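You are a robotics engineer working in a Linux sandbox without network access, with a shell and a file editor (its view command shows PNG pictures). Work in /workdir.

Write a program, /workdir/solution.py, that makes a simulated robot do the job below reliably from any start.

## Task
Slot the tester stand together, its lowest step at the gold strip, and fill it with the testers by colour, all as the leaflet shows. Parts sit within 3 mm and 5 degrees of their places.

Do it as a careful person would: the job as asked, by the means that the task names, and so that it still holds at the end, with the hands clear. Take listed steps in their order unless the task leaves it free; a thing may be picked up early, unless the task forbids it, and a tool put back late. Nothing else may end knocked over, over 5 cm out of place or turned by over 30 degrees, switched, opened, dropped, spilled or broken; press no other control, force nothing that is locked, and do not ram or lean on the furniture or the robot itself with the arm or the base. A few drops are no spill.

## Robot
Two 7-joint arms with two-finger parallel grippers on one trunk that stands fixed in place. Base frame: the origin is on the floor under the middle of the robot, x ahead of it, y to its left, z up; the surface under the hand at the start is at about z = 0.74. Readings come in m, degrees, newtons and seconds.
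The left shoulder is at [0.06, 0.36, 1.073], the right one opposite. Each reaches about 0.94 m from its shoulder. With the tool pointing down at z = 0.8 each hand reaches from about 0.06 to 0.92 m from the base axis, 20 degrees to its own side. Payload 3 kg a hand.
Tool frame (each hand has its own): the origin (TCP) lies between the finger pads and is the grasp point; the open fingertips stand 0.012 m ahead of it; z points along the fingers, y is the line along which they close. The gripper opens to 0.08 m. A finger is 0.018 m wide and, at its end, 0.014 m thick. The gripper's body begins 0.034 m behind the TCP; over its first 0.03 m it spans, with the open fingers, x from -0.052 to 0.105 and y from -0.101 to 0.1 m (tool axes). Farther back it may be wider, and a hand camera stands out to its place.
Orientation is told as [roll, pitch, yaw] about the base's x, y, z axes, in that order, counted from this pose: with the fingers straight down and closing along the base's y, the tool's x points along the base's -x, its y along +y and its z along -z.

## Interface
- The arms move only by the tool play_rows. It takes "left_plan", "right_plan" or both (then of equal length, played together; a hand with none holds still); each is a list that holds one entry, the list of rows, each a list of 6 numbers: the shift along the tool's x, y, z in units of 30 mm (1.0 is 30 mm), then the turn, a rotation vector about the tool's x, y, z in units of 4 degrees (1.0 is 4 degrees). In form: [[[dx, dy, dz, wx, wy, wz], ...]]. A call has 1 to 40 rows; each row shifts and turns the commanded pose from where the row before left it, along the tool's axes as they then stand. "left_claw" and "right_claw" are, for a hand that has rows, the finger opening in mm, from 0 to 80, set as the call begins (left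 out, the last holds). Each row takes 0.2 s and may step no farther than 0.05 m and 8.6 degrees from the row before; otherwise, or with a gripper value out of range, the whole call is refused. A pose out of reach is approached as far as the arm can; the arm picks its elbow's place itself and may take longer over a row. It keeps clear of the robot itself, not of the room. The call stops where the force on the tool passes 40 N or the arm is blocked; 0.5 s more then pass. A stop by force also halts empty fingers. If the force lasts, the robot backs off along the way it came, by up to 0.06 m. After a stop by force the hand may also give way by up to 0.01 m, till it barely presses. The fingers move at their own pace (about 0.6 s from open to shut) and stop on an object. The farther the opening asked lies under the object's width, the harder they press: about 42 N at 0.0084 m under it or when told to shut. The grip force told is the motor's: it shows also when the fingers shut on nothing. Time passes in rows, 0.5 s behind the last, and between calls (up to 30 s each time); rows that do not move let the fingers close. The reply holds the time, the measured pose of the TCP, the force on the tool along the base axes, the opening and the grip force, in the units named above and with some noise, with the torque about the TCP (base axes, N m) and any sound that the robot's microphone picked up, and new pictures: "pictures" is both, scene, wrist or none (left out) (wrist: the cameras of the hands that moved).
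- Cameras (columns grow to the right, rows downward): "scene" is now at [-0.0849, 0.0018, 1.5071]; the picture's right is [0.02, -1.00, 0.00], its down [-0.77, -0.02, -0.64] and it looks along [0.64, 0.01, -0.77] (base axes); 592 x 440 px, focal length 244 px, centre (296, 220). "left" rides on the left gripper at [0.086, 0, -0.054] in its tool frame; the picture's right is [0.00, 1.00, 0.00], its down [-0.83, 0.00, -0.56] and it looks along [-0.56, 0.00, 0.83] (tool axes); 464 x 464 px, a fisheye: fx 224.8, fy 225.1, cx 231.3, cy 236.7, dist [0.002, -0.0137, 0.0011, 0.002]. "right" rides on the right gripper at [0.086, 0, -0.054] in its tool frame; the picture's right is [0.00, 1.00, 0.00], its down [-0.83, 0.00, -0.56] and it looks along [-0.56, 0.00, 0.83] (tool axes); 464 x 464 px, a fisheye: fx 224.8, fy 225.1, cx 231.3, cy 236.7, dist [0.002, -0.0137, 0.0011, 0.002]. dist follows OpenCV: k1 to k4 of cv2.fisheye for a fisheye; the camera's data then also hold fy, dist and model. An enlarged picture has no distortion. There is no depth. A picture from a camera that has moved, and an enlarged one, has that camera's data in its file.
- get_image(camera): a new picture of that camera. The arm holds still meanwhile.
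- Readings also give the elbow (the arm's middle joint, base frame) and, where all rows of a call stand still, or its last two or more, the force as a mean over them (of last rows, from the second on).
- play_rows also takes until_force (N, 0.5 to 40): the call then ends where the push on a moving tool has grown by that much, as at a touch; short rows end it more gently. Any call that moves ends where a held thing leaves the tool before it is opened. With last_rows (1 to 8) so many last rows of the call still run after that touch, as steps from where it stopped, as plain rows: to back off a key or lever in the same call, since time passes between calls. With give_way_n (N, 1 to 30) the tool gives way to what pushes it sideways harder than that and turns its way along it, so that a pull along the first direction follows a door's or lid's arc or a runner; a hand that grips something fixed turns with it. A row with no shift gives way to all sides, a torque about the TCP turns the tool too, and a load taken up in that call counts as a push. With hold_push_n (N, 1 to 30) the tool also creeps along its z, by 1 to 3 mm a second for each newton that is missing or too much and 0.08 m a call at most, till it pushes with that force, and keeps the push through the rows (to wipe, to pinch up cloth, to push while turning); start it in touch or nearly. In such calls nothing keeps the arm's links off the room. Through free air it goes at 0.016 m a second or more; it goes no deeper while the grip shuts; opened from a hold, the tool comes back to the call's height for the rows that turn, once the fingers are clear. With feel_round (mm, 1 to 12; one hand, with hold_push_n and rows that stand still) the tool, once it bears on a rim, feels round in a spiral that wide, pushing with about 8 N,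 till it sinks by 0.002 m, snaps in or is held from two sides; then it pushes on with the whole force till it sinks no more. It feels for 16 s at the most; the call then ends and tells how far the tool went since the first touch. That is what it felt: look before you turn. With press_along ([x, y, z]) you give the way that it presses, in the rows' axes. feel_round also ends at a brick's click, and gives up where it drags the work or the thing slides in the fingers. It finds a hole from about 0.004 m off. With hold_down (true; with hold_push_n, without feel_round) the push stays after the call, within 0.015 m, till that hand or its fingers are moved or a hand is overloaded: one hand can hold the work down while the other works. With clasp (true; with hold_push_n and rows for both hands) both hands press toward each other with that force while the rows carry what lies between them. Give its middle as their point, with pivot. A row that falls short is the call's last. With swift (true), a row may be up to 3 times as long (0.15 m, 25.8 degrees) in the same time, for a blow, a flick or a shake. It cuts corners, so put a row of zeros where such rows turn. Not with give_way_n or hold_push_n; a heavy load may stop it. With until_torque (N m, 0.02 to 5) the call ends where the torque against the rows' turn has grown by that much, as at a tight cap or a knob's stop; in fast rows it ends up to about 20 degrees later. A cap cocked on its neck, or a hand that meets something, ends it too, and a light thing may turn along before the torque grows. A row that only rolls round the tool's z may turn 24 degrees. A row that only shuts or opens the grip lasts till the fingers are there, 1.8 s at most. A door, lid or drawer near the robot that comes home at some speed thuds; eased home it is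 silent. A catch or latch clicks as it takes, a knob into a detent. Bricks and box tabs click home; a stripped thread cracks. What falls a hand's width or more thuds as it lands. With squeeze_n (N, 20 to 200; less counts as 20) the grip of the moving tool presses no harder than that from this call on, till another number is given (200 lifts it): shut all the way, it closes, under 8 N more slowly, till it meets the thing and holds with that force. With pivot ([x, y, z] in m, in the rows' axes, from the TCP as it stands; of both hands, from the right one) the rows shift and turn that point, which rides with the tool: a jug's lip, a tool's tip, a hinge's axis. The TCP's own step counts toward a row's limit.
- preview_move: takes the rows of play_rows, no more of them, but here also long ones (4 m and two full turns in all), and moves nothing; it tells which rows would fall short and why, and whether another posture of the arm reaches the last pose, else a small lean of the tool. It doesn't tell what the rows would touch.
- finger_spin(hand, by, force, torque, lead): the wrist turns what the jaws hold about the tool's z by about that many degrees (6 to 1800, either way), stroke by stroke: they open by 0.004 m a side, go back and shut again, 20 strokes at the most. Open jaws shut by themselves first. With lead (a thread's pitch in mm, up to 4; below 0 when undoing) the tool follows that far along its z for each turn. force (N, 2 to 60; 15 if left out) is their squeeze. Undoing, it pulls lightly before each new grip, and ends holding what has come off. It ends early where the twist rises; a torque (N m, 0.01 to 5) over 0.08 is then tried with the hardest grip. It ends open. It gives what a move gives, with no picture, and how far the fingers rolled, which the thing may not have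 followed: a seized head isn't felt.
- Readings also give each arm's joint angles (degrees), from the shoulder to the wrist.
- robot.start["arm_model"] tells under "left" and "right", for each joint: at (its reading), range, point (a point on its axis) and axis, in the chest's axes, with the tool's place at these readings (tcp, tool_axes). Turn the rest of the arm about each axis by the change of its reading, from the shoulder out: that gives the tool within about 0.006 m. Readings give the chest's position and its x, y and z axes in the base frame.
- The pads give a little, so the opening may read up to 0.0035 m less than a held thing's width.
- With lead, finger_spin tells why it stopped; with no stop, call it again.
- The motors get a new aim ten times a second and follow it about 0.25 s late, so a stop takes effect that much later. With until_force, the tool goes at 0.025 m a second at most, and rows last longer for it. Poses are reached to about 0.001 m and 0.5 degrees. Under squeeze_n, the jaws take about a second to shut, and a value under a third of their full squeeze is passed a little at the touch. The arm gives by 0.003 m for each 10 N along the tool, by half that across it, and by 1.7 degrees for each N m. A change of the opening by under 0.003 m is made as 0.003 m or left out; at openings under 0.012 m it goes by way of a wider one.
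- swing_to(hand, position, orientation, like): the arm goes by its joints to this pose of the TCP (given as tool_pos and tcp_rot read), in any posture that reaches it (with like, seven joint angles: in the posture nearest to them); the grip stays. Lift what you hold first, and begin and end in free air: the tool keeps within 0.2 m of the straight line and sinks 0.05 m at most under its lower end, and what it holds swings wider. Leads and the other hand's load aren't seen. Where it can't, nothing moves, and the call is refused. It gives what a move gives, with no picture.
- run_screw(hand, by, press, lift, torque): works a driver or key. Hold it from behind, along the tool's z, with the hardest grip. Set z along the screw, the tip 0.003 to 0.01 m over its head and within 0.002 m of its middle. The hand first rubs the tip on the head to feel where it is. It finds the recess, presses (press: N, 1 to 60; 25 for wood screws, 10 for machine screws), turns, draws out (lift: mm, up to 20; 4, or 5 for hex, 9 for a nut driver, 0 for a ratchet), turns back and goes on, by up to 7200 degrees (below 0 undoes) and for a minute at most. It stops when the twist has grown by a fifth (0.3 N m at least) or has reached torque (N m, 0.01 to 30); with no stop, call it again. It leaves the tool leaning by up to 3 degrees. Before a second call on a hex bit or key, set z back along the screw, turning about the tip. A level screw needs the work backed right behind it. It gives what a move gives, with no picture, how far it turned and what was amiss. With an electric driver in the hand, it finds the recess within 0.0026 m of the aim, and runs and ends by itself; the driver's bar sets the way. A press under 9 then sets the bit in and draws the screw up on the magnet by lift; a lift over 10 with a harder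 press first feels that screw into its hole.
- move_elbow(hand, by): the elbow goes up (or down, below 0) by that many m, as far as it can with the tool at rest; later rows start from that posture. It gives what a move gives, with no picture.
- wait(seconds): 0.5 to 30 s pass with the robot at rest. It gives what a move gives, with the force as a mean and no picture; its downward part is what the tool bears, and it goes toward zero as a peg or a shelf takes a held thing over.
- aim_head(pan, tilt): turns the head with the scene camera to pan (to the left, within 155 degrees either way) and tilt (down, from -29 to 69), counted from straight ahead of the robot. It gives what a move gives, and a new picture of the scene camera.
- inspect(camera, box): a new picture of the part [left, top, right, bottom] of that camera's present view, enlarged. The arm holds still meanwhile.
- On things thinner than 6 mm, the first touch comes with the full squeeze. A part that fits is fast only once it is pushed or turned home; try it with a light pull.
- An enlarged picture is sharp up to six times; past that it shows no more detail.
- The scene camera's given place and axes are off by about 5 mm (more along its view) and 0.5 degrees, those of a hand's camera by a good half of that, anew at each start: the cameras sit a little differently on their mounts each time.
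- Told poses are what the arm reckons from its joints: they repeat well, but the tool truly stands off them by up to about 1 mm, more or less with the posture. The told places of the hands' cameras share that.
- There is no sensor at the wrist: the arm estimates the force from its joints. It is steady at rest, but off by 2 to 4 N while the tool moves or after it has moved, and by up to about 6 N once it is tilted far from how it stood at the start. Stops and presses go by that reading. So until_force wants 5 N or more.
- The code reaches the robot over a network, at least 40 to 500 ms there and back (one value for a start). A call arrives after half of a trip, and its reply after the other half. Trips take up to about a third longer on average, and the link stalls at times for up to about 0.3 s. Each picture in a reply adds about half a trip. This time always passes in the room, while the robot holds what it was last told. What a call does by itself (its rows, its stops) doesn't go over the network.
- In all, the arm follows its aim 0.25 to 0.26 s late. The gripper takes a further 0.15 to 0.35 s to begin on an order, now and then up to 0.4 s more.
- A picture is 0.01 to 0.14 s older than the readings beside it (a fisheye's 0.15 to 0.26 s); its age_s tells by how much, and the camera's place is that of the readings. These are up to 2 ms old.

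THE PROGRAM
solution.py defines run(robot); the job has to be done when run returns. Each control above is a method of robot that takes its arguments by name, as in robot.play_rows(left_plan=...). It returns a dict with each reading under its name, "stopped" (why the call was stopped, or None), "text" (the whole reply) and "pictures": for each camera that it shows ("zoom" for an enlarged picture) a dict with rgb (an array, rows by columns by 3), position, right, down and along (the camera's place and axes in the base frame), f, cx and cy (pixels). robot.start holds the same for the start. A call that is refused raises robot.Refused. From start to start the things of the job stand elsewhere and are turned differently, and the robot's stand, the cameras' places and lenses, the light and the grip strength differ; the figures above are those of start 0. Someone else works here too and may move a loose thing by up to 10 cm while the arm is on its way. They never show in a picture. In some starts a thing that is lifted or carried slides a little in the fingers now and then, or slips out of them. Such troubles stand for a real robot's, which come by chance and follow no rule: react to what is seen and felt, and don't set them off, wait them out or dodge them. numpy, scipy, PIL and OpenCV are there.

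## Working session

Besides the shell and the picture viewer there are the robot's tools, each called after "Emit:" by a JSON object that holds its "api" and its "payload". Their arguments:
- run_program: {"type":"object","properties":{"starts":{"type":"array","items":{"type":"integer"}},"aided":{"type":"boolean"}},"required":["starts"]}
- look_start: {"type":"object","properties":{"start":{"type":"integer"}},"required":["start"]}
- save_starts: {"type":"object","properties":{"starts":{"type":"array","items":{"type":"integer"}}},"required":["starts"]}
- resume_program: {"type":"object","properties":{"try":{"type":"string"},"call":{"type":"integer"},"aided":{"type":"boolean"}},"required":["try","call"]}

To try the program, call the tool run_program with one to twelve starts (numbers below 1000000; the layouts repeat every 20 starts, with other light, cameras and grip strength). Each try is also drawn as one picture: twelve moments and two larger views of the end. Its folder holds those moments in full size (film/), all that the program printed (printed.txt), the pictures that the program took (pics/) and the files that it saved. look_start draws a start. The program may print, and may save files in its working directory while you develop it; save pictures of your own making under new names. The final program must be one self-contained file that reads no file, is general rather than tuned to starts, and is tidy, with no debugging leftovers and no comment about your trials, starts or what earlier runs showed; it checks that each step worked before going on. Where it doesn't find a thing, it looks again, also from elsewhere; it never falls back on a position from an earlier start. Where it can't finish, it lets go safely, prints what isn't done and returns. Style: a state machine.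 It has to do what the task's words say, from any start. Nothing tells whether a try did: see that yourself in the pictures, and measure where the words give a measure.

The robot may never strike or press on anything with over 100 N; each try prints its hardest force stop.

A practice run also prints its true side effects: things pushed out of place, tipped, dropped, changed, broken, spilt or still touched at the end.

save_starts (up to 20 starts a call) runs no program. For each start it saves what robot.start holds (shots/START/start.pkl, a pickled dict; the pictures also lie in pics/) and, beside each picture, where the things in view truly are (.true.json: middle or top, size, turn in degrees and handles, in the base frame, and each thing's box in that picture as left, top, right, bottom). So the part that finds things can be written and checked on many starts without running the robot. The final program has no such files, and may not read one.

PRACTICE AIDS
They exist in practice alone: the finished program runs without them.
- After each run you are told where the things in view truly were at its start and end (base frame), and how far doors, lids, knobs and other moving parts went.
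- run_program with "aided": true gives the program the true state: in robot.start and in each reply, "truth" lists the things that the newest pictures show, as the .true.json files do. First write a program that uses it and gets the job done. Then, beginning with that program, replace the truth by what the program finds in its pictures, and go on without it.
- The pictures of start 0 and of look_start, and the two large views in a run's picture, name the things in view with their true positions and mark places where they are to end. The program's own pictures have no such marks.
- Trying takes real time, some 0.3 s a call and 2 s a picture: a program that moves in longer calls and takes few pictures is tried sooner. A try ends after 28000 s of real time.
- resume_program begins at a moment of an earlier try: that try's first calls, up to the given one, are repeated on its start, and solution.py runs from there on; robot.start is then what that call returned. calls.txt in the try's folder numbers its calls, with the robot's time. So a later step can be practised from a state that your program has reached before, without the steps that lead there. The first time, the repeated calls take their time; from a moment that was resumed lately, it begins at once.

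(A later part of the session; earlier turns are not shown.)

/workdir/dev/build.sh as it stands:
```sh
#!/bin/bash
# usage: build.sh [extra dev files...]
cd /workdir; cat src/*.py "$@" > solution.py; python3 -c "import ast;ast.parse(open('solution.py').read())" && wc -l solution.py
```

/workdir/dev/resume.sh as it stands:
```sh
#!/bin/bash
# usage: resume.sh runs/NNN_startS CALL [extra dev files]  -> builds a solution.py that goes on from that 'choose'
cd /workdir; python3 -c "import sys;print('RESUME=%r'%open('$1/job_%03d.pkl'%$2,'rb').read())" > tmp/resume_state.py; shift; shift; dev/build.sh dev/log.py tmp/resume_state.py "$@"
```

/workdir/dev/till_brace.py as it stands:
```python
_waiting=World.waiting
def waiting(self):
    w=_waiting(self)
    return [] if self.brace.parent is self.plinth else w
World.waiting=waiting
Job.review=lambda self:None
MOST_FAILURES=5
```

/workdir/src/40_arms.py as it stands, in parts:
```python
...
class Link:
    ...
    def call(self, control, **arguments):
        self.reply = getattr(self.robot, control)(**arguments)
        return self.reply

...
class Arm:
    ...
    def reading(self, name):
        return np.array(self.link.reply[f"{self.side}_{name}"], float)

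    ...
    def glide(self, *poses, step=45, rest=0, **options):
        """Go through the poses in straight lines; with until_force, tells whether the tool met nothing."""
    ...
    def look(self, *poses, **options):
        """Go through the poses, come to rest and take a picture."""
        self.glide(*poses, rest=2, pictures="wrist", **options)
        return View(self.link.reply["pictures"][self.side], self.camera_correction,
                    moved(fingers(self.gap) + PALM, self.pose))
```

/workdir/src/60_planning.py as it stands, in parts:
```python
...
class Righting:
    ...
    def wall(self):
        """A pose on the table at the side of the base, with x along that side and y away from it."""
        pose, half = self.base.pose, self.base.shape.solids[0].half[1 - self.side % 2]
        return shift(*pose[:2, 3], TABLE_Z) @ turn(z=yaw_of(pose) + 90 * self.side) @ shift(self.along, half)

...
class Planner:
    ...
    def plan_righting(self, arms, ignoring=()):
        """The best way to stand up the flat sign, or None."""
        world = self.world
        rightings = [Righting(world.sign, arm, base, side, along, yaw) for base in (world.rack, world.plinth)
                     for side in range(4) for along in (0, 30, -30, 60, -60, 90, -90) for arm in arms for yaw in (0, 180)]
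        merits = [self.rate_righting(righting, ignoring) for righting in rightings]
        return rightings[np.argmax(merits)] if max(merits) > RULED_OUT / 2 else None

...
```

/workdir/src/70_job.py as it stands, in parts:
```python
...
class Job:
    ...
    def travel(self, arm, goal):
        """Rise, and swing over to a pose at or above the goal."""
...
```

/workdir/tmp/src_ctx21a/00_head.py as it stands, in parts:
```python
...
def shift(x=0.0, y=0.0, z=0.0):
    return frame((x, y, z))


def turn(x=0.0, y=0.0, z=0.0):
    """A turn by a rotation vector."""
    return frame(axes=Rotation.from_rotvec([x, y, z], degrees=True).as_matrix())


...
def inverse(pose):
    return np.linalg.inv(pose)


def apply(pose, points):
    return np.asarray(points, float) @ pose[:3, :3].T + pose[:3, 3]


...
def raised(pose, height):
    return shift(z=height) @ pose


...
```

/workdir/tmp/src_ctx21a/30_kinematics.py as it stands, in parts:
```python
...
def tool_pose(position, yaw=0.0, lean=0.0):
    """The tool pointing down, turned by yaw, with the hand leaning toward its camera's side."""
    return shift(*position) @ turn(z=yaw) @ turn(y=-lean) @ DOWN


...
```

```bash
cd /workdir && cat src/70_job.py
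```

```text
# ---------------------------------------------------------------------------------------------------
# The job
# ---------------------------------------------------------------------------------------------------

MOST_STEPS = 120    # for the whole job
DRAG_PUSH = 16      # N on the plinth while it is drawn over the table
SIGN_PUSH = 11      # and on the sign
SEARCH_SPOTS = ((400, -480), (400, 480), (640, -520), (640, 520), (400, -170), (400, 170), (720, -170), (720, 170))
SEARCH_HEIGHT = 270
HOME_WITHIN = 4.0   # how far over its seat a thing may be let go
# For a thing that has caught: its shift in each next try, along it and across it.
RETRY_SHIFTS = ((0, 0), (0, 0), (0, 1), (0, -1), (1.2, 0), (-1.2, 0), (0, 2), (0, -2), (2.2, 0), (-2.2, 0))


class Job:
    """A state machine: each state is a method that returns the next one."""

    def __init__(self, robot):
        self.link = Link(robot)
        self.left, self.right = self.arms = [Arm(self.link, side) for side in ("left", "right")]
        self.world = World()
        self.planner = Planner(self.world, self.arms)
        self.head_eye = View(robot.start["pictures"]["scene"]).eye
        self.scene_correction = np.eye(4)
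        self.plan = None
        self.workplace = None  # where the plinth is to be drawn
        self.righting = None   # how the sign is to be stood up, if it has fallen flat
        self.surveyed = False
        self.doubted = []      # the testers that were looked at again after the stand was filled
        self.steps = 0

    def run(self):
        state = self.survey
        while state:
            try:
                state = state()
            except (Stopped, self.link.robot.Refused):
                state = self.recover

    # -- States -------------------------------------------------------------------------------------

    def survey(self):
        """Find the things from the head, and set all three cameras right against the plinth."""
        world = self.world
        whole, *scene = self.scene_views()
        world.table = table_outline(whole)
        for thing in (world.plinth, world.rack, world.leaflet):
            world.find(thing, scene)
        if world.plinth.local is None and not self.look_for([world.plinth]):
            return self.finish
        for arm in self.arms:
            self.calibrate(arm)
        self.scene_correction, _ = fit_camera([scene], world.plinth.pose, (5, 5, 12, 0.5, 0.5, 0.5), 0.3,
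                                              world.solids([world.plinth]))
        for thing in world.things[1:]:
            world.find(thing, scene, upright=True)
        self.look_for(world.missing(), from_head=False)
        self.workplace = self.planner.workplace()
        self.surveyed = True
        return self.choose

    def choose(self):
        """Plan the next step."""
        world, planner = self.world, self.planner
        world.note_losses()
        self.plan, waiting = None, world.waiting()
        self.steps += 1
        if self.steps > MOST_STEPS or any(thing.failures >= MOST_FAILURES for thing in waiting):
            return self.finish
        if not waiting:
            return self.review
        thing, sign, free = waiting[0], world.sign, self.free_arms()
        for held in world.held():
            if held is thing or held is not sign:
                return self.choose_for_held(held, held is thing and self.workplace is None)
        if world.sought():
            return self.search
        if self.workplace is not None:
            way = planner.plinth_way(self.workplace, planner.plan_drag(self.workplace, free)[1])
            return self.take if self.clear(way, 12, world.loose_testers(), free) else self.draw_plinth
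        if thing in (world.brace, sign) and sign.parent not in self.arms:  # in the rack, it bars the way to the brace
            if 45 < tilt_of(sign.pose) < 135:
                return self.choose_for_flat_sign(free)
            self.plan = planner.plan(sign, free, [])
            return self.take if self.plan else self.failed(thing)
        self.plan = planner.plan_seating(thing, free)
        return self.take if self.plan else self.choose_for_barred(thing, free)

    def choose_for_barred(self, thing, free):
        """Plan what has to happen first, where none of the free arms can bring a thing to its seat."""
        world, planner = self.world, self.planner
        others = [tester for tester in world.loose_testers() if tester is not thing]
        self.plan = planner.plan_seating(thing, self.arms, others)
        if self.plan and self.plan.arm not in free:
            return self.hand_over
        if self.plan:
            return self.take if self.clear(planner.hand_space(self.plan), 30, others, free) else self.failed(thing)
        thing.failures += 1
        room = max(planner.seating_room(thing, arm, [world.plinth.pose])[0] for arm in free)
        if not thing.is_round or room < LEAST_ROOM:
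            self.workplace = planner.workplace()
            return self.choose
        if self.set_aside(thing, free):
            return self.take
        reach = planner.plan(thing, free, [], ignoring=others)
        return self.take if reach and self.clear(planner.hand_space(reach), 30, others, free) else self.choose

    def choose_for_flat_sign(self, free):
        """Plan to stand the sign up, or first to set aside a tester that is in the way of that."""
        testers = self.world.loose_testers()
        roomy = self.planner.plan_righting(free, testers)
        if roomy and self.clear(roomy.space, 12, testers, free):
            return self.take
        self.righting = self.planner.plan_righting(free)
        return self.right_sign if self.righting else self.failed(self.world.sign)

    def choose_for_held(self, thing, seating):
        """Plan where a thing that is in the fingers goes."""
        planner = self.planner
        fit_to_seat = seating and (thing.is_round or not thing.grip.lying)
        self.plan = planner.plan_held(thing, planner.seat_goals(thing), True) if fit_to_seat else None
        if self.plan:
            return self.put
        thing.failures += seating
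        if thing is self.world.sign or thing.grip.lying and thing in (self.world.brace, *self.world.shelves):
            in_other_hand = self.world.children(self.other(thing.parent))
            if not in_other_hand:
                return self.hand_over
            thing = in_other_hand[0]
        self.plan = planner.plan_held(thing, planner.spare_goals(thing), False)
        return self.lay_down if self.plan else self.finish

    def clear(self, space, gap, testers, arms):
        """Plan to set aside the nearest of the testers within gap of the points in space; tells whether one can be."""
        gaps = {tester: clearance(space, moved(tester.shape.solids, tester.pose)) for tester in testers}
        return any(gaps[tester] < gap and self.set_aside(tester, arms, space) for tester in sorted(gaps, key=gaps.get))

    def set_aside(self, thing, arms, keep_clear=()):
        """Plan to put a tester out of the way, or where an arm can take it; tells whether it can be done."""
        self.plan = self.planner.plan(thing, arms, self.planner.spare_goals(thing, keep_clear))
        return self.plan is not None

    def failed(self, thing):
        thing.failures += 1
        if self.plan and self.plan.thing is thing:
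            thing.bad_plans += (self.plan,)
        return self.choose

    def search(self):
        """Look for a thing that is not where it was."""
        thing = self.world.sought()
        for arm in self.arms:
            arm.glide(raised(arm.aim, max(0, TABLE_Z + SEARCH_HEIGHT - arm.aim[2, 3])))
        if not (self.look_for_dropped(thing) or self.look_for([thing])):
            thing.failures += MOST_FAILURES // 3
        return self.choose

    def relocate(self):
        """The plinth or the rack doesn't show where it was: look for both from the head."""
        world, views = self.world, self.scene_views()[1:]
        for base in (world.plinth, world.rack):
            world.find_loaded(base, views, world.measure(base, views))
        return self.failed(self.plan.thing)

    def draw_plinth(self):
        """Draw the plinth over the table by one of its slots, to where all its seats are in reach."""
        world, plinth = self.world, self.world.plinth
        arm, hook = self.planner.plan_drag(self.workplace, self.free_arms())
        plinth.failures += 1
        if not arm or plinth.failures > MOST_FAILURES:
            self.workplace = None
            return self.choose
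        hover = raised(plinth.pose @ hook, 110)
        self.park(self.other(arm))
        self.travel(arm, hover)
        view = arm.look(hover, opening=80)
        shown = world.track_around(self.workplace[:3, 3], view, plinth)
        if shown and distance(raised(plinth.pose @ hook, 110), hover) < 10:
            arm.glide(raised(plinth.pose @ hook, 12), step=25, rest=1)
            arm.glide(raised(plinth.pose @ hook, -3), until_force=8)
            arm.drag((self.workplace - plinth.pose)[:3, 3] * (1, 1, 0), DRAG_PUSH)
            plinth.set(shift(*(arm.pose - plinth.pose @ hook)[:2, 3]) @ plinth.pose)
            world.track(plinth, arm.look(raised(arm.aim, 100)))
        self.workplace = self.planner.workplace()
        return self.choose

    def right_sign(self):
        """Draw the flat sign up to the side of the rack or the plinth or, once it lies there, swing it upright."""
        world, righting = self.world, self.righting
        arm, sign = righting.arm, righting.sign
        hover, middle = raised(righting.tools[0], 130), righting.middle
        sign.failures += 1
        self.park(self.other(arm))
        self.travel(arm, hover)
        shown = world.track_around(middle, arm.look(hover, opening=righting.OPENING), sign)
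        if shown and self.planner.rate_righting(righting) < RULED_OUT / 2:
            return self.choose
        if shown:
            arm.glide(raised(righting.tools[0], 130), raised(righting.tools[0], 15), step=25, rest=1)
            if not righting.is_ready:
                arm.glide(raised(righting.presses[0], -6), until_force=8)
                arm.drag(righting.way, SIGN_PUSH)
            elif arm.glide(righting.sweep[0], until_force=8):
                arm.glide(righting.sweep[1], step=5, rest=2)
                arm.glide(*righting.sweep[2:], step=4)
                self.shut_on(sign, arm, righting.grip, arm.pose @ inverse(righting.grip.tool))
        if sign.parent is not arm:
            sign.forget()
        world.track_around(middle, arm.look(raised(arm.aim, 100), step=15), righting.base)
        return self.choose

    def take(self):
        """Look at the thing from close above, grip it and lift it."""
        world, plan = self.world, self.plan
        arm, thing = plan.arm, plan.thing
        self.park(self.other(arm))
        hover = self.hover_over(plan)
        self.travel(arm, hover)
        view = arm.look(hover, opening=plan.grip.opening)
        if not world.track_around(hover[:3, 3], view, thing.parent or thing):
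            if thing.parent is world.rack:
                return self.relocate
            thing.forget()
            return self.failed(thing)
        stand = thing.pose
        if distance(self.hover_over(plan), hover) > 15 or not self.planner.is_clear(plan) or not self.grasp(plan):
            return self.failed(thing)
        arm.glide(raised(arm.aim, 25), step=10)
        if arm.gap < plan.grip.width - 4:  # it has slid down, and hangs by its tip
            self.let_go(plan, stand)
            return self.failed(thing)
        return self.choose if plan.goal is None else self.put if plan.seating else self.lay_down

    def hand_over(self):
        """Pass the held part to the other hand."""
        part = self.world.held()[0]
        giver, taker, opening = part.parent, self.other(part.parent), part.grip.opening + 10
        meeting = self.planner.meeting(part)
        self.park(taker)
        self.travel(giver, meeting)
        if not self.world.measure_hold(part, self.with_side_view(giver.look(meeting), giver, part)):
            return self.failed(part)
        plan = Plan(part, taker, part.grips[0], 180)
        hover = self.hover_over(plan)
        self.travel(taker, hover @ shift(z=-60))
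        view = taker.look(hover, opening=plan.grip.opening)
        hand = moved(fingers(giver.gap) + PALM, giver.pose)
        part.set(fit_pose(part.shape, [view], part.pose, (2, 2, 1.5, 0.3, 0.5, 0.5), hand).pose, giver)
        leaver = taker
        if self.grasp(plan):
            giver.set_fingers(opening)
            leaver = giver
        leaver.glide(leaver.aim @ shift(z=-100))
        self.park(leaver)
        return self.choose if leaver is giver else self.failed(part)

    def put(self):
        """Carry the thing over its seat, line it up by the camera, slide it down and let go."""
        world, plan = self.world, self.plan
        arm, thing = plan.arm, plan.thing
        self.park(self.other(arm))
        goal = expected = world.plinth.pose @ plan.goal
        self.travel(arm, raised(goal, thing.depth + 40) @ inverse(thing.local))
        for stage in range(2):
            low = raised(goal, thing.depth + 14) @ inverse(thing.local)
            if stage:
                arm.glide(raised(low, arm.aim[2, 3] - low[2, 3]), raised(low, 20), step=30)
                arm.glide(low, until_force=9)
            view = arm.look()
            if not world.track(world.plinth, view):
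                return self.relocate
            if thing is world.brace and thing.catches and world.note_perched(world.cheeks, view):
                return self.failed(thing)  # drawn out again, the brace has lifted a cheek
            if not world.measure_hold(thing, self.with_side_view(view, arm, thing)):
                return self.failed(thing)
            goal = world.measure_seat(thing, plan.goal, view)
            if distance(goal, expected) > 12:
                return self.failed(thing)
        height = self.slide_in(plan, goal)
        if height > HOME_WITHIN:
            thing.catches += 1
            if height < thing.depth:  # set straight again, it comes out without lifting what it is caught in
                arm.glide(raised(goal, height) @ inverse(thing.local), until_force=9)
            arm.glide(raised(arm.aim, thing.depth + 20), step=10)
            return self.failed(thing)
        arm.set_fingers(plan.grip.release)
        thing.parent, thing.local = world.plinth, plan.goal
        return self.check

    def check(self):
        """Back away and see whether the thing stands in its seat."""
        world, plan = self.world, self.plan
        arm, thing = plan.arm, plan.thing
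        for _ in range(2):
            view = arm.look(raised(arm.aim, 55), step=20)
            world.track(world.plinth, view)
            fit = world.measure_seated(thing, self.with_side_view(view, arm, thing), thing.pose)
            if fit.quality > 0.45 and thing.is_seated_at(fit.pose):
                return self.choose
        if fit.quality > 0.45:
            thing.set(fit.pose)
        else:
            thing.forget()
        return self.failed(thing)

    def review(self):
        """Look the filled stand over with all cameras, and go closer to a tester that doesn't show in its seat."""
        world = self.world
        seated = [thing for thing in world.testers if thing.parent is world.plinth]
        for arm in self.arms:
            self.park(arm)
        views = [self.stand_view(arm, [thing.surroundings for thing in seated]) for arm in (None, *self.arms)]
        for thing in seated:
            fit = world.measure_seated(thing, views, thing.pose)
            if thing not in self.doubted and not (fit.quality > 0.5 and thing.is_seated_at(fit.pose)):
                self.doubted.append(thing)
                self.plan = plan = self.planner.plan_seating(thing, self.arms, seated)
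                if plan:
                    self.travel(plan.arm, raised(world.plinth.pose @ plan.goal @ plan.grip.tool, 45))
                    return self.check
        return self.finish

    def lay_down(self):
        """Set the held thing down on the table."""
        plan = self.plan
        arm, thing = plan.arm, plan.thing
        self.park(self.other(arm))
        self.travel(arm, raised(plan.goal, thing.depth + 40) @ inverse(thing.local))
        self.world.measure_hold(thing, [arm.look()])
        if arm.is_empty:
            return self.failed(thing)
        arm.glide(*[raised(plan.goal, thing.depth + height) @ inverse(thing.local) for height in (40, 6)], step=30)
        self.let_go(plan, plan.goal)
        return self.choose

    def recover(self):
        """After a stop or a refusal: see what the hands still hold, and start the step anew."""
        self.steps += 5
        self.link.call("wait", seconds=1)  # till the fingers have come to rest
        for arm in self.arms:
            arm.aim = arm.pose
        if self.steps > MOST_STEPS + 20:
            return self.report
        if not self.surveyed:
            return self.survey if self.steps < MOST_STEPS else self.finish
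        return self.failed(self.plan.thing) if self.plan else self.choose

    def finish(self):
        """Set down what the hands still hold, and take them away."""
        self.world.note_losses()
        for thing in self.world.held():
            self.plan = self.planner.plan_held(thing, self.planner.spare_goals(thing), False)
            if self.plan:
                return self.lay_down
        for arm in self.arms:
            self.park(arm)
        return self.report

    def report(self):
        undone = [thing.name for thing in self.world.unseated()]
        print("Not done: " + ", ".join(undone) if undone else "The stand is built and filled.")

    # -- Moves --------------------------------------------------------------------------------------

    def other(self, arm):
        return self.right if arm is self.left else self.left

    def free_arms(self):
        return [arm for arm in self.arms if not self.world.children(arm)]

    def arm_near(self, spot):
        return min(self.free_arms(), key=lambda arm: np.linalg.norm(arm.chain.shoulder[:2] - spot))

    def travel(self, arm, goal):
        """Rise, and swing over to a pose at or above the goal."""
        if distance(arm.aim, goal) > 3 or angle_between(arm.aim, goal) > 2:
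            for _ in range(3):  # the arm picks its own posture as it rises, and the swings depend on that
                start, swings = self.planner.route(arm, goal)
                if distance(start, arm.aim) < 2:
                    break
                arm.glide(start)
            for poses, joints in swings:
                arm.swing(poses, joints)

    def park(self, arm):
        """Take a hand to its own side, from where its camera overlooks the table."""
        yaw = 42 if self.world.children(arm) else 72  # a held board hides what lies straight ahead
        pose = tool_pose((360, arm.outward * 600, 1130), -arm.outward * yaw, 28)
        if distance(arm.aim, pose) > 10:
            self.travel(arm, pose)

    def hover_over(self, plan):
        """The pose over the grip at which the fingertips are well above the thing and any tester."""
        thing = plan.thing
        if self.world.is_held_bottom_up(thing):  # it is passed on sideways
            return plan.pick @ shift(z=-60)
        post = 40 * (thing.shape is CHEEK and not thing.is_lying)  # the fingers go down beside it
        top = max(apply(thing.pose, thing.shape.skin)[:, 2].max() - post, TABLE_Z + 90)
        return raised(plan.pick, top + 30 - plan.pick[2, 3])

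    def grasp(self, plan):
        """Go down from the hover and shut the fingers; tells whether they hold the thing."""
        arm, thing, grip, hover = plan.arm, plan.thing, plan.grip, self.hover_over(plan)
        up = np.array([0, 0, 1]) if grip.lying else thing.pose[:3, 2]
        arm.glide(hover, shift(*up * min(36, distance(hover, plan.pick))) @ plan.pick, step=25)
        arm.glide(plan.pick, until_force=10)
        if distance(arm.pose, plan.pick) < 4 and self.shut_on(thing, arm, grip, thing.pose @ turn(z=plan.turn)):
            return True
        arm.glide(hover)
        return False

    def shut_on(self, thing, arm, grip, pose):
        """Shut the fingers on a thing at that pose; tells whether they hold it, and opens them again if not."""
        if arm.set_fingers(0) and abs(arm.gap + 0.8 - grip.width) < 2.5:
            thing.hold(arm, grip, pose)
            return True
        arm.set_fingers(grip.opening)
        return False

    def let_go(self, plan, goal):
        """Lower the held thing till it stands on the table, open the fingers and back away."""
        arm, thing = plan.arm, plan.thing
        arm.glide(raised(goal, -4) @ inverse(thing.local), until_force=9)
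        # The sign tips over if it has room to lean.
        arm.set_fingers(plan.grip.width + 3 if thing is self.world.sign else plan.grip.release)
        thing.set(goal)
        arm.glide(raised(arm.aim, 55), step=20)

    def slide_in(self, plan, goal):
        """Lower the held thing to its goal; tells how far short of that it stays."""
        arm, thing = plan.arm, plan.thing
        aside = shift(*RETRY_SHIFTS[thing.catches % len(RETRY_SHIFTS)])
        way = [*(thing.entry or [shift(z=thing.depth + 6)]), shift(z=-2.5)]
        way = [goal @ aside @ pose @ inverse(thing.local) for pose in way]
        arm.glide(way[0], rest=1)
        arm.glide(*way[1:], until_force=14 if thing in self.world.shelves else 9)
        height = self.height_left(arm, thing, goal)
        if HOME_WITHIN < height < thing.depth + 3 and thing.is_round:
            arm.feel_for_pocket()
        elif HOME_WITHIN < height < thing.bite:
            arm.glide(raised(goal, -4) @ inverse(thing.local), until_force=22)
        else:
            return height
        return self.height_left(arm, thing, goal)

    def height_left(self, arm, thing, goal):
        """How far a held thing stands over its goal; a flat part is measured anew, since it may turn in the fingers."""
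        if arm.is_empty:
            return np.inf
        if not thing.is_round and not self.world.measure_hold(thing, self.with_side_view(arm.look(), arm, thing)):
            return np.inf
        return thing.height_over(thing.pose, goal)

    # -- Looks --------------------------------------------------------------------------------------

    def head_view(self):
        return View(self.link.call("aim_head", pan=0, tilt=50)["pictures"]["scene"], self.scene_correction)

    def scene_views(self):
        """The head's whole view, and the table's left and right half enlarged, with the arms out of the way."""
        for arm in self.arms:
            self.park(arm)
        whole = self.head_view()
        halves = [np.array([(200, y, TABLE_Z) for y in ys] + [(950, y, 900) for y in ys])
                  for ys in ((-20, 580), (-580, 20))]
        return [whole] + [self.link.close_up("scene", whole, half) for half in halves]

    def stand_view(self, arm, spaces, hand=()):
        """The stand and some sets of points, enlarged from afar by an arm's camera or (None) by the head's."""
        whole = arm.look() if arm else self.head_view()
        points = np.concatenate([*spaces, self.world.plinth.surroundings])
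        return self.world.align(self.link.close_up(arm.side if arm else "scene", whole, points, [*hand, *whole.hand]))

    def with_side_view(self, view, arm, thing):
        """An upright board is edge-on to the hand that works it: add a view from the head or the other hand."""
        if thing not in self.world.racked:
            return [view]
        other, pose = self.other(arm), thing.pose
        eyes = {None: self.head_eye, other: other.pose[:3, 3]}
        looker = max(eyes, key=lambda looker: abs(unit(eyes[looker] - pose[:3, 3]) @ pose[:3, 1]))
        return [view, self.stand_view(looker, [thing.surroundings], arm.solids)]

    def look_at(self, arm, point, yaw, height):
        self.park(self.other(arm))
        self.travel(arm, self.planner.viewpoint(arm, point, yaw, height))
        return arm.look()

    def look_for(self, things, from_head=True):
        """Look from the head and then from place after place, till the things are found; tells whether they are."""
        for spot in [None] * from_head + list(SEARCH_SPOTS):
            if all(thing.local is not None for thing in things):
                break
            views = [self.look_at(self.arm_near(spot), spot, 0, SEARCH_HEIGHT)] if spot else self.scene_views()[1:]
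            for thing in self.world.missing():
                self.world.find(thing, views, upright=thing.lost_at is None and not thing.failures)
        return all(thing.local is not None for thing in things)

    def look_for_dropped(self, thing):
        """Look from two sides and from the head at where a thing may have landed; tells whether it is found."""
        for pose in self.world.landings(thing):
            arm = self.arm_near(pose[:2, 3])
            views = [self.look_at(arm, pose[:2, 3] + (0, side * 110), -side * 60, SEARCH_HEIGHT) for side in (1, -1)]
            self.park(arm)
            views.append(self.stand_view(None, [slab(-170, 170, -170, 170, TABLE_Z + 50) + (*pose[:2, 3], 0)]))
            if self.world.find_dropped(thing, views, pose):
                return True
        return False

    def calibrate(self, arm):
        """Set a hand's camera right by looking at the plinth from three sides."""
        plinth = self.world.plinth
        for height in (200, 230, 180):
            shots = [[self.look_at(arm, plinth.pose[:3, 3], arm.outward * yaw, height)] for yaw in (40, -40, -120)]
            correction, fit = fit_camera(shots, plinth.pose, (4, 4, 4, 0.4, 0.4, 0.4), 8, self.world.solids([plinth]))
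            if fit.quality > 0.85:
                arm.camera_correction = correction
                plinth.set(fit.pose)
                return
            self.world.find(plinth, shots[-1])


def run(robot):
    Job(robot).run()
```

```bash
cd /workdir && sed -i 's/^MOST_FAILURES=5/MOST_FAILURES=7/' dev/till_brace.py && dev/resume.sh runs/069_start7 125 dev/till_brace.py && awk 'length>120' src/*.py
```

```text
2532 solution.py
                     for side in range(4) for along in (0, 30, -30, 60, -60, 90, -90) for arm in arms for yaw in (0, 180)]
```

Emit:
{"api": "resume_program", "payload": {"try": "069_start7", "call": 125, "aided": true}}

```text
start 7: the program ran to its end; ended at 641 s after 132 calls; force stops 0; side effects: none; picture: runs/077_start7/film.png
truly, at the start (base frame, m): stand plinth middle [0.738, 0.064, 0.753], turned -105.0 degrees; stepped cheek middle [0.807, -0.163, 0.82], turned -4.0 degrees; stepped cheek middle [0.803, -0.213, 0.82], turned -4.0 degrees; cross brace middle [0.8, -0.262, 0.766], turned -4.0 degrees; header sign middle [0.796, -0.312, 0.801], turned -4.0 degrees; tester pot middle [0.512, -0.166, 0.76], turned -174.0 degrees; tester pot middle [0.62, 0.466, 0.76], turned 97.0 degrees; tester pot middle [0.597, -0.199, 0.76], turned 18.0 degrees; pot shelf middle [0.695, 0.359, 0.746], turned 3.0 degrees; tester dropper middle [0.515, 0.023, 0.784], turned 33.0 degrees; tester dropper middle [0.479, -0.316, 0.784], turned -100.0 degrees; tester dropper middle [0.5, 0.399, 0.784], turned -58.0 degrees; tester dropper middle [0.499, -0.058, 0.784], turned 74.0 degrees; bottle shelf middle [0.719, 0.279, 0.746], turned -2.0 degrees; tester spray middle [0.481, 0.275, 0.784], turned 23.0 degrees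; tester spray middle [0.496, 0.189, 0.784], turned 140.0 degrees
truly, at the end (base frame, m): stand plinth middle [0.68, 0.049, 0.753], turned -103.0 degrees; stepped cheek middle [0.709, 0.153, 0.826], turned -13.0 degrees; stepped cheek middle [0.661, -0.058, 0.826], turned -13.0 degrees; cross brace middle [0.803, -0.232, 0.766], turned -5.0 degrees; header sign middle [0.671, -0.449, 0.795], turned 0.0 degrees; tester pot middle [0.512, -0.166, 0.76], turned -174.0 degrees; tester pot middle [0.62, 0.466, 0.76], turned 97.0 degrees; tester pot middle [0.597, -0.199, 0.76], turned 18.0 degrees; pot shelf middle [0.695, 0.359, 0.746], turned 3.0 degrees; tester dropper middle [0.515, 0.023, 0.784], turned 33.0 degrees; tester dropper middle [0.479, -0.316, 0.784], turned -100.0 degrees; tester dropper middle [0.5, 0.399, 0.784], turned -58.0 degrees; tester dropper middle [0.499, -0.058, 0.784], turned 74.0 degrees; bottle shelf middle [0.719, 0.279, 0.746], turned -2.0 degrees; tester spray middle [0.481, 0.275, 0.784], turned 23.0 degrees; tester spray middle [0.496, 0.189, 0.784], turned 140.0 degrees
Not done: cross brace, pot shelf, middle shelf, top shelf, header sign, pink spray, purple spray, teal spray, black spray, brown dropper, red dropper, orange dropper, blue dropper, white pot, yellow pot, green pot
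```

```bash
cd /workdir; grep -v "fit SIGN" runs/077_start7/log.txt | grep -E "STATE|DROPPED|claw': 0|STOP|group2|HOLD|SLID" | cut -c1-170 | head -120
```

```text
210.9 #125 STATE choose
210.9 #125 STATE choose_for_flat_sign 
210.9 #125 STATE right_sign
222.3 #127       fit group2 pr 5.0 d [ 0.5  0.6 -0.   0.   0.   0.3] q 0.79 97 0.2
245.7 #133     play_ r 1 {'right_claw': 0.0} [ 740.6 -315.5  829.7] [  0.5 -20.   -4. ] F [ 1.  -0.3  0.6] gap 0.0  
249.4 #135       fit group2 pr 5.0 d [ 0.   4.   0.   0.   0.  -0.1] q 0.84 439 1.0
249.4 #135       fit group2 pr 1 d [ 0.   4.   0.   0.   0.  -0.1] q 0.84 439 1.0
249.4 #135 STATE choose
249.4 #135 STATE search
262.5 #144    DROPPED header sign True [ 801.1 -329.2  743.9   89.6   -3.2   -3. ]
262.5 #144 STATE choose
262.5 #144 STATE choose_for_flat_sign 
262.5 #144 STATE right_sign
287.8 #146       fit group2 pr 5.0 d [ 0.2  1.3  0.   0.  -0.   0.1] q 0.71 60 0.1
311.1 #152     play_ r 1 {'right_claw': 0.0} [ 741.  -312.5  829.4] [  0.7 -20.   -4.2] F [1.3 0.7 1.2] gap 0.0  
314.7 #154       fit group2 pr 5.0 d [-0.2  4.1  0.   0.   0.   0. ] q 0.83 438 1.0
314.7 #154       fit group2 pr 1 d [-0.2  4.   0.   0.   0.   0. ] q 0.85 438 1.0
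314.7 #154 STATE choose
314.7 #154 STATE search
327.6 #163    DROPPED header sign True [ 801.3 -325.3  743.7   -4.5 -124.8  125.8]
327.6 #163 STATE choose
327.6 #163 STATE choose_for_flat_sign 
327.6 #163 STATE right_sign
349.9 #165       fit group2 pr 5.0 d [-0.1  1.1  0.   0.  -0.   0.2] q 0.80 64 0.1
372.8 #171     play_ r 1 {'right_claw': 0.0} [ 741.6 -308.1  829.3] [  0.2 -20.3  -4.2] F [ 3.4 -2.1 -0.4] gap 0.0  
376.3 #173       fit group2 pr 5.0 d [ 0.3  3.9  0.   0.   0.  -0.1] q 0.83 438 1.0
376.3 #173       fit group2 pr 1 d [ 0.3  3.9  0.   0.   0.  -0.1] q 0.84 438 1.0
376.3 #173 STATE choose
376.3 #173 STATE search
389.3 #182    DROPPED header sign True [ 801.8 -321.2  743.9   -4.6 -125.   125.5]
389.3 #182 STATE choose
389.3 #182 STATE choose_for_flat_sign 
389.3 #182 STATE right_sign
411.0 #184       fit group2 pr 5.0 d [ 0.4  1.4 -0.   0.  -0.   0.1] q 0.80 64 0.1
434.4 #190     play_ r 1 {'right_claw': 0.0} [ 741.3 -303.4  828.6] [ -0.1 -20.3  -4.2] F [ 0.9 -0.6  0. ] gap 0.0  
438.0 #192       fit group2 pr 5.0 d [ 0.   4.3  0.   0.   0.  -0.2] q 0.82 438 1.0
438.0 #192       fit group2 pr 1 d [ 0.   4.2  0.   0.   0.  -0.2] q 0.82 438 1.0
438.0 #192 STATE choose
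438.0 #192 STATE search
450.9 #201    DROPPED header sign True [ 801.7 -317.1  743.9   -4.8 -124.8  125.5]
450.9 #201 STATE choose
450.9 #201 STATE choose_for_flat_sign 
450.9 #201 STATE right_sign
473.7 #203       fit group2 pr 5.0 d [ 0.3  1.   0.   0.  -0.   0.2] q 0.70 62 0.1
496.8 #209     play_ r 1 {'right_claw': 0.0} [ 741.2 -299.4  829.5] [  0.4 -19.9  -4.6] F [ 1.9  0.1 -0.7] gap 0.0  
500.3 #211       fit group2 pr 5.0 d [ 0.2  3.5  0.   0.   0.  -0.1] q 0.79 438 1.0
500.3 #211       fit group2 pr 1 d [ 0.2  3.4  0.   0.   0.  -0.1] q 0.79 438 1.0
500.3 #211 STATE choose
500.3 #211 STATE search
514.4 #220    DROPPED header sign True [ 802.1 -313.2  743.8   89.6   -3.5   -3.4]
514.4 #220 STATE choose
514.4 #220 STATE choose_for_flat_sign 
514.4 #220 STATE right_sign
537.7 #222       fit group2 pr 5.0 d [ 0.   1.5  0.   0.  -0.   0.2] q 0.70 62 0.1
560.7 #228     play_ r 1 {'right_claw': 0.0} [ 741.7 -296.2  828.9] [  0.3 -19.9  -4.8] F [ 1.8 -1.1  2.5] gap 0.0  
564.2 #230       fit group2 pr 5.0 d [-0.1  3.8  0.   0.  -0.  -0.1] q 0.79 438 1.0
564.2 #230       fit group2 pr 1 d [-0.1  3.8  0.   0.  -0.  -0.1] q 0.79 438 1.0
564.2 #230 STATE choose
564.2 #230 STATE search
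576.9 #239    DROPPED header sign True [ 802.4 -310.3  743.6   -5.  -124.8  125.3]
576.9 #239 STATE choose
576.9 #239 STATE choose_for_flat_sign 
576.9 #239 STATE right_sign
600.6 #241       fit group2 pr 5.0 d [ 1.   0.8 -0.   0.  -0.   0.2] q 0.71 61 0.1
624.0 #247     play_ r 1 {'right_claw': 0.0} [ 742.2 -295.5  830.3] [ -0.9 -19.5  -4.3] F [-1.7 -6.5  3.3] gap 6.1  
626.4 #248       fit group2 pr 5.0 d [ 2.7  7.9  0.   0.  -0.  -0. ] q 0.85 364 0.8
626.4 #248       fit group2 pr 1 d [ 2.5  1.5  0.   0.  -0.   0. ] q 0.45 390 0.9
626.4 #248 STATE choose
626.4 #248 STATE finish
626.4 #248 STATE lay_down
630.9 #251    SLID header sign [-4.6  0.   2.1  0.  -0.3  0. ]
635.0 #253     play_ r 2 {'until_force': 9} [ 610.5 -449.7  830.5] [  0.  -19.7   0. ] F [0.  1.9 4.6] gap 5.8 STOP the force on the tool changed by as much as was asked 
637.4 #255 STATE choose
637.4 #255 STATE finish
640.6 #256 STATE report
```

```bash
cd /workdir && grep -v "fit " runs/077_start7/log.txt | grep -E "#(12[6-9]|13[0-3]|24[2-8]|16[6-9]|17[01]) " | cut -c1-170; cat dev/exp_flip2.py dev/exp_flip.py 2>/dev/null | head -60; grep -n "^SIGN\|^RACK\|^BRACE\|^PLINTH" -A4 src/10_shapes.py
```

```text
220.5 #126     swing r 0  [ 783.2 -490.4  882.6] [  0.    0.1 -93.8] F [ 0.6 -1.9  0.9] gap 0.0  
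222.3 #127     play_ r 3 {'right_claw': 50.0} [ 783.2 -490.4  882.8] [  0.    0.1 -93.8] F [ 0.7 -1.8  0.9] gap 49.5  
222.3 #127    LOOK right 127
224.5 #128     play_ r 7  [ 782.8 -490.5  768.1] [  0.    0.1 -93.8] F [ 1.1 -0.2  2. ] gap 49.5  
225.6 #129     play_ r 1 {'until_force': 8} [ 783.3 -490.4  753.2] [  0.    0.1 -93.8] F [ 2.1 -1.5  2. ] gap 49.5  
228.6 #130     play_ r 12  [ 786.1 -448.3  752.6] [ -0.1  -0.1 -94. ] F [ 0.5 -6.1  1.4] gap 49.7  
237.1 #131     play_ r 40  [ 791.6 -369.9  848.6] [  0.   0. -94.] F [ 1.4 -0.9 -1.4] gap 49.5  
244.1 #132     play_ r 32  [ 740.6 -315.6  829.9] [  0.5 -20.   -4. ] F [ 1.  -0.2  0.7] gap 49.5  
245.7 #133     play_ r 1 {'right_claw': 0.0} [ 740.6 -315.5  829.7] [  0.5 -20.   -4. ] F [ 1.  -0.3  0.6] gap 0.0  
352.0 #166     play_ r 7  [ 783.1 -482.5  767.9] [ -0.2   0.2 -94.1] F [ 2.2 -0.3  0.6] gap 50.0  
353.2 #167     play_ r 1 {'until_force': 8} [ 783.4 -483.   753.5] [ -0.2   0.2 -94.1] F [1.7 0.2 3.6] gap 50.0  
355.9 #168     play_ r 11  [ 785.8 -439.7  753. ] [ -0.2   0.  -94.2] F [ 0.7 -7.8 -1.1] gap 50.0  
364.5 #169     play_ r 40  [ 792.2 -362.   847.8] [  0.2   0.1 -94.2] F [-0.6 -0.7 -1.1] gap 50.0  
371.5 #170     play_ r 32  [ 741.6 -308.1  829.3] [  0.2 -20.3  -4.2] F [ 3.4 -2.1 -0.4] gap 50.0  
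372.8 #171     play_ r 1 {'right_claw': 0.0} [ 741.6 -308.1  829.3] [  0.2 -20.3  -4.2] F [ 3.4 -2.1 -0.4] gap 0.0  
602.8 #242     play_ r 7  [ 782.1 -467.   767.7] [  0.2  -0.2 -94.5] F [ 0.8 -1.5  1.3] gap 50.0  
604.0 #243     play_ r 1 {'until_force': 8} [ 782.6 -467.2  753.3] [  0.2  -0.2 -94.5] F [ 1.5 -0.1  3.5] gap 50.0  
606.9 #244     play_ r 12  [ 785.5 -426.6  753. ] [  0.3  -0.4 -94.6] F [ 2.1 -7.1  0. ] gap 49.9  
615.5 #245     play_ r 40  [ 793.6 -344.9  848.2] [ -0.2   0.3 -94.6] F [ 0.1 -2.8 -0.8] gap 50.0  
622.4 #246     play_ r 32  [ 742.4 -289.9  830.2] [  0.8 -19.6  -4.9] F [ 0.6 -0.8  2.1] gap 50.0  
624.0 #247     play_ r 1 {'right_claw': 0.0} [ 742.2 -295.5  830.3] [ -0.9 -19.5  -4.3] F [-1.7 -6.5  3.3] gap 6.1  
626.4 #248     play_ r 9  [ 742.4 -289.8  930.2] [  0.4 -19.8  -4.7] F [ 0.3 -2.  -1.5] gap 5.8  
626.4 #248    LOOK right 248
626.4 #248 STATE choose
626.4 #248 STATE finish
626.4 #248 STATE lay_down
def dev_setup(J):
    def exp():
        W=J.world; r=J.planner.plan_righting([J.right]); arm=r.arm
        J.travel(arm,raised(r.sweep[0],130)); arm.look(raised(r.sweep[0],130),opening=60)
        def tell(tag):
            rep=J.link.call('play_rows',right_plan=[[[0]*6]*2],pictures='wrist')
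            T=rep['truth']['things'] if isinstance(rep['truth'],dict) else rep['truth']
            t=[x for x in T if 'sign' in x['name'] or 'brace' in x['name']]
            print(tag,'tip',(inverse(r.wall)@arm.pose@shift(0,30*(1 if (inverse(r.wall)@arm.pose)[1,1]>0 else -1),12))[:3,3],'F',arm.reading('contact_force'),[apply(inverse(r.wall),np.array(x.get('centre',x.get('middle')))*1000) for x in t])
        tool = turn(x=-8) @ tool_pose((0, -30, 12), r.turn)
        def at(a): return r.wall@shift(0,108*np.cos(np.radians(a))-np.interp(a,(0,45,90),(0,12,16)),107.5*np.sin(np.radians(a))+3*np.cos(np.radians(a)))@tool
        arm.glide(raised(r.sweep[0],15),step=25,rest=1); arm.glide(r.sweep[0],until_force=8)
        for k in (0,3,6,8,10,12,14,17,19,21,23,25,28,31,35,40):
            arm.glide(at(k),step=10); tell(k)
        return None
    J.survey=exp
def dev_setup(J):
    def exp():
        W=J.world; r=J.planner.plan_righting([J.right]); arm=r.arm
        J.travel(arm,raised(r.sweep[0],130)); arm.look(raised(r.sweep[0],130),opening=60)
        def tell(tag):
            rep=J.link.call('play_rows',right_plan=[[[0]*6]*2],pictures='both')
            T=rep['truth']['things'] if isinstance(rep['truth'],dict) else rep['truth']
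            t=[x for x in T if 'sign' in x['name'] or 'brace' in x['name']]
            print(tag,'tip',(inverse(r.wall)@arm.pose@shift(0,30*(1 if (inverse(r.wall)@arm.pose)[1,1]>0 else -1),12))[:3,3],'F',arm.reading('contact_force'),[apply(inverse(r.wall),np.array(x.get('centre',x.get('middle')))*1000) for x in t])
        tool = turn(x=-8) @ tool_pose((0, -30, 12), r.turn)
        def at(a): return r.wall@shift(0,108*np.cos(np.radians(a))-np.interp(a,(0,45,90),(0,12,16)),107.5*np.sin(np.radians(a))+3*np.cos(np.radians(a)))@tool
        arm.glide(raised(r.sweep[0],15),step=25,rest=1); arm.glide(r.sweep[0],until_force=8)
        last=-5
        for k in (30,60,90):
            arm.glide(*[at(a) for a in range(last+5,k+1,5)],step=10); tell(k); last=k
        arm.glide(raised(arm.aim,10),step=4); arm.glide(raised(arm.aim,60)); tell('free')
        return None
    J.survey=exp
224:PLINTH, CHEEK, BRACE, SIGN = make_plinth(), make_cheek(), make_board(40, 20), make_board(110, 14)
225-BOTTLE_SHELF, POT_SHELF = make_shelf(BOTTLE_POCKETS, 14.85), make_shelf(POT_POCKETS, 21)
226-BOTTLE = [(0, 0), (13.1, 0), (13.8, 0.7), (13.8, 51.5), (9.5, 57), (9.5, 58)]
227-SPRAY = Turned(BOTTLE + [(9.5, 69.2), (9.6, 87), (8.6, 88), (0, 88)], (58, 69.2),
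228-               [cylinder(14, 0, 55), cylinder(9.5, 55, 88)])
--
232:RACK = Shape([box(-135, 135, -95, 95, -20, 0)]).prism(rectangle(-135, 135, -95, 95), -20, 0)
233:RACK_SLOTS = ((CHEEK, shift(y=75)), (CHEEK, shift(y=25)), (BRACE, shift(0, -25, -14)), (SIGN, shift(0, -75, -14)))
234-
235-LEAFLET_FACE = turn(y=30)
236-LEAFLET = Shape([box(0, 195, -212, 212, 0, 4), box(35, 195, -212, 212, 0, 45)])
237-LEAFLET.add(Shape([box(0, 40, -212, 212, 0, 304)]).prism(rectangle(0, 4, -212, 212), 0, 304), LEAFLET_FACE)
```

```bash
cd /workdir && cat > dev/exp_flip4.py <<'EOF'
def dev_setup(J):
    def exp():
        W=J.world; r=J.planner.plan_righting([J.right]); arm=r.arm; wall=[r.wall]; last=[None]
        def tell(tag):
            rep=J.link.call('play_rows',right_plan=[[[0]*6]*2],pictures='wrist')
            T=rep['truth']['things'] if isinstance(rep['truth'],dict) else rep['truth']
            t=[x for x in T if 'sign' in x['name'] or 'brace' in x['name']]
            c=[apply(inverse(wall[0]),np.array(x.get('centre',x.get('middle')))*1000) for x in t]; last[0]=c
            print(tag,'tcp',(inverse(wall[0])@arm.pose)[:3,3],'F',arm.reading('contact_force'),c); return c[-1][2]
        variants={
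         'side':(lambda y,z: shift(0,y,z)@tool_pose((0,9,12),90),50),
         'sidelean':(lambda y,z: shift(0,y,z+3)@turn(x=-10)@tool_pose((0,9,12),90),50),
         'pad':(lambda y,z: shift(0,y,z+2)@turn(x=-6)@tool_pose((0,-30,12),r.turn),60)}
        for name in VARIANTS:
            f,op=variants[name]; print(name)
            start=wall[0]@f(135,1)
            J.travel(arm,raised(start,100)); arm.look(raised(start,100),opening=op)
            arm.glide(raised(start,15),step=25,rest=1); arm.glide(start,until_force=8)
            for y,z in ((107,1),(106,3),(105,5),(104,8),(102.5,12),(100.5,18)):
                arm.glide(wall[0]@f(y,z),step=5); tell((y,z))
            arm.glide(wall[0]@f(120,20),step=10); tell('free')
            wall[0]=wall[0]@shift(y=last[0][0][1]+69.7)
        arm.glide(raised(arm.aim,80))
        return None
    J.survey=exp
VARIANTS=['side','sidelean','pad']
EOF
dev/resume.sh runs/069_start7 125 dev/exp_flip4.py
```

```text
2551 solution.py
```

Emit:
{"api": "resume_program", "payload": {"try": "069_start7", "call": 125, "aided": true}}

```text
start 7: the program ran to its end; ended at 279 s after 58 calls; force stops 0; side effects: none; picture: runs/078_start7/film.png
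truly, at the start (base frame, m): stand plinth middle [0.738, 0.064, 0.753], turned -105.0 degrees; stepped cheek middle [0.807, -0.163, 0.82], turned -4.0 degrees; stepped cheek middle [0.803, -0.213, 0.82], turned -4.0 degrees; cross brace middle [0.8, -0.262, 0.766], turned -4.0 degrees; header sign middle [0.796, -0.312, 0.801], turned -4.0 degrees; tester pot middle [0.512, -0.166, 0.76], turned -174.0 degrees; tester pot middle [0.62, 0.466, 0.76], turned 97.0 degrees; tester pot middle [0.597, -0.199, 0.76], turned 18.0 degrees; pot shelf middle [0.695, 0.359, 0.746], turned 3.0 degrees; tester dropper middle [0.515, 0.023, 0.784], turned 33.0 degrees; tester dropper middle [0.479, -0.316, 0.784], turned -100.0 degrees; tester dropper middle [0.5, 0.399, 0.784], turned -58.0 degrees; tester dropper middle [0.499, -0.058, 0.784], turned 74.0 degrees; bottle shelf middle [0.719, 0.279, 0.746], turned -2.0 degrees; tester spray middle [0.481, 0.275, 0.784], turned 23.0 degrees; tester spray middle [0.496, 0.189, 0.784], turned 140.0 degrees
truly, at the end (base frame, m): stand plinth middle [0.681, 0.043, 0.753], turned -104.0 degrees; stepped cheek middle [0.712, 0.147, 0.826], turned -14.0 degrees; stepped cheek middle [0.659, -0.063, 0.826], turned -14.0 degrees; cross brace middle [0.801, -0.246, 0.766], turned -4.0 degrees; header sign middle [0.799, -0.371, 0.743], turned -4.0 degrees; tester pot middle [0.512, -0.166, 0.76], turned -174.0 degrees; tester pot middle [0.62, 0.466, 0.76], turned 97.0 degrees; tester pot middle [0.597, -0.199, 0.76], turned 18.0 degrees; pot shelf middle [0.695, 0.359, 0.746], turned 3.0 degrees; tester dropper middle [0.515, 0.023, 0.784], turned 33.0 degrees; tester dropper middle [0.479, -0.316, 0.784], turned -100.0 degrees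; tester dropper middle [0.5, 0.399, 0.784], turned -58.0 degrees; tester dropper middle [0.499, -0.058, 0.784], turned 74.0 degrees; bottle shelf middle [0.719, 0.279, 0.746], turned -2.0 degrees; tester spray middle [0.481, 0.275, 0.784], turned 23.0 degrees; tester spray middle [0.496, 0.189, 0.784], turned 140.0 degrees
side
(107, 1) tcp [ -0.1 118.   13.4] F [ 1.2 -5.5  2.5] [array([ -0.7, -70.4,  26. ]), array([-6.5, 54.5,  3. ])]
(106, 3) tcp [  0.8 115.7  13.5] F [ 0.4 -6.   1.4] [array([ -0.5, -73.4,  26. ]), array([-6.3, 51.5,  3. ])]
(105, 5) tcp [ -0.4 111.2  18.1] F [ 0.6 -2.1  2.2] [array([ -0.4, -75.4,  26. ]), array([-7.2, 49.5,  3. ])]
(104, 8) tcp [ -0.6 112.4  19.8] F [ 2.  -2.   0.5] [array([ -0.4, -75.4,  26. ]), array([-7.2, 49.5,  3. ])]
(102.5, 12) tcp [ -0.1 111.   24.4] F [ 2.2 -1.9  0.4] [array([ -0.4, -75.4,  26. ]), array([-7.2, 49.5,  3. ])]
(100.5, 18) tcp [  0.1 108.7  30.2] F [ 1.7 -1.4 -1.3] [array([ -0.4, -75.4,  26. ]), array([-7.2, 49.5,  3. ])]
free tcp [  0.3 128.5  31.8] F [ 1.9 -0.1 -0.2] [array([ -0.4, -75.4,  26. ]), array([-7.2, 49.5,  3. ])]
sidelean
(107, 1) tcp [  0.4 120.2  14.9] F [ 0.8 -4.7 -0.4] [array([ -0.4, -69.7,  26. ]), array([-7.2, 55.1,  3. ])]
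(106, 3) tcp [ -0.5 114.7  16.5] F [-0.1 -1.8  1.4] [array([ -0.2, -72.7,  26. ]), array([-6.9, 51.1,  3. ])]
(105, 5) tcp [  0.1 116.4  17.6] F [ 2.4  0.4 -0.6] [array([ -0.2, -72.7,  26. ]), array([-6.9, 51.1,  3. ])]
(104, 8) tcp [  0.4 114.9  20. ] F [ 1.9  0.8 -1.1] [array([ -0.2, -72.7,  26. ]), array([-6.9, 51.1,  3. ])]
(102.5, 12) tcp [  0.4 113.8  24.7] F [ 2.3  0.1 -2.2] [array([ -0.2, -72.7,  26. ]), array([-6.9, 51.1,  3. ])]
(100.5, 18) tcp [  0.6 111.9  30.7] F [ 1.8  0.4 -2. ] [array([ -0.2, -72.7,  26. ]), array([-6.9, 51.1,  3. ])]
free tcp [  0.4 130.8  32.2] F [1.7 1.5 0.6] [array([ -0.2, -72.7,  26. ]), array([-6.9, 51.1,  3. ])]
pad
(107, 1) tcp [-0.3 80.4 18.5] F [ 1.7 -5.6 -1.9] [array([ -1.1, -70.8,  26. ]), array([-6.9, 54.1,  3. ])]
(106, 3) tcp [ 0.  78.  19.4] F [ 0.5 -6.6 -2.2] [array([ -1. , -72.8,  26. ]), array([-6.8, 52.1,  4. ])]
(105, 5) tcp [ 0.1 76.7 21.9] F [ 0.2 -5.7 -2.4] [array([ -0.9, -73.8,  26. ]), array([-6.7, 51.1,  5. ])]
(104, 8) tcp [-0.  75.8 25. ] F [ 0.3 -4.5 -1.6] [array([ -0.8, -74.8,  26. ]), array([-7.6, 50.1,  6. ])]
(102.5, 12) tcp [ 0.2 74.8 28.7] F [ 0.2 -5.  -2. ] [array([ -0.7, -75.8,  26. ]), array([-7.6, 49.1,  8. ])]
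(100.5, 18) tcp [-0.3 72.  35.3] F [ 0.2 -5.9 -1.3] [array([ -0.6, -77.8,  26. ]), array([-7.4, 47.1, 11. ])]
free tcp [-0.1 89.7 36.8] F [ 0.7  1.9 -1.6] [array([ -0.6, -77.8,  26. ]), array([-7.4, 47.1,  3. ])]
```

```bash
cd /workdir && cat > dev/exp_flip5.py <<'EOF'
def dev_setup(J):
    def exp():
        W=J.world; r=J.planner.plan_righting([J.right]); arm=r.arm; wall=[r.wall]; last=[None]
        def tell(tag):
            rep=J.link.call('play_rows',right_plan=[[[0]*6]*2],pictures='wrist')
            T=rep['truth']['things'] if isinstance(rep['truth'],dict) else rep['truth']
            t=[x for x in T if 'sign' in x['name'] or 'brace' in x['name']]
            c=[apply(inverse(wall[0]),np.array(x.get('centre',x.get('middle')))*1000) for x in t]; last[0]=c
            print(tag,'tcp',(inverse(wall[0])@arm.pose)[:3,3],'F',arm.reading('contact_force'),c); return c[-1][2]
        def tip(a,h=1.7): return shift(0,108*np.cos(np.radians(a))-np.interp(a,(0,30,90),(1,10,16)),108*np.sin(np.radians(a))+h*np.cos(np.radians(a)))
        variants={
         'pad':(lambda a: tip(a)@turn(x=-5)@tool_pose((0,-40,12),r.turn),80),
         'follow':(lambda a: tip(a)@turn(x=-5+min(0.7*a,20))@tool_pose((0,-40,12),r.turn),80)}
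        for name in VARIANTS:
            f,op=variants[name]; print(name)
            start=wall[0]@shift(y=28)@f(0)
            J.travel(arm,raised(start,100)); arm.look(raised(start,100),opening=op)
            arm.glide(raised(start,15),step=25,rest=1); arm.glide(start,until_force=8); arm.glide(wall[0]@f(0),step=5); prev=0
            for k in (0,15,30,45,60,70):
                arm.glide(*[wall[0]@f(a) for a in range(prev+5,k+1,5)],step=5,rest=1); prev=k
                if tell(k)<5 and k: break
            else:
                arm.glide(*[wall[0]@shift(y=-10)@f(a) for a in range(65,4,-5)],step=8)
            arm.glide(shift(*wall[0][:3,1]*15)@arm.aim,step=10); arm.glide(raised(arm.aim,10)); tell('free')
            wall[0]=wall[0]@shift(y=last[0][0][1]+69.7)
        arm.glide(raised(arm.aim,80))
        return None
    J.survey=exp
VARIANTS=['follow','pad','follow']
EOF
dev/resume.sh runs/069_start7 125 dev/exp_flip5.py
```

```text
2554 solution.py
```

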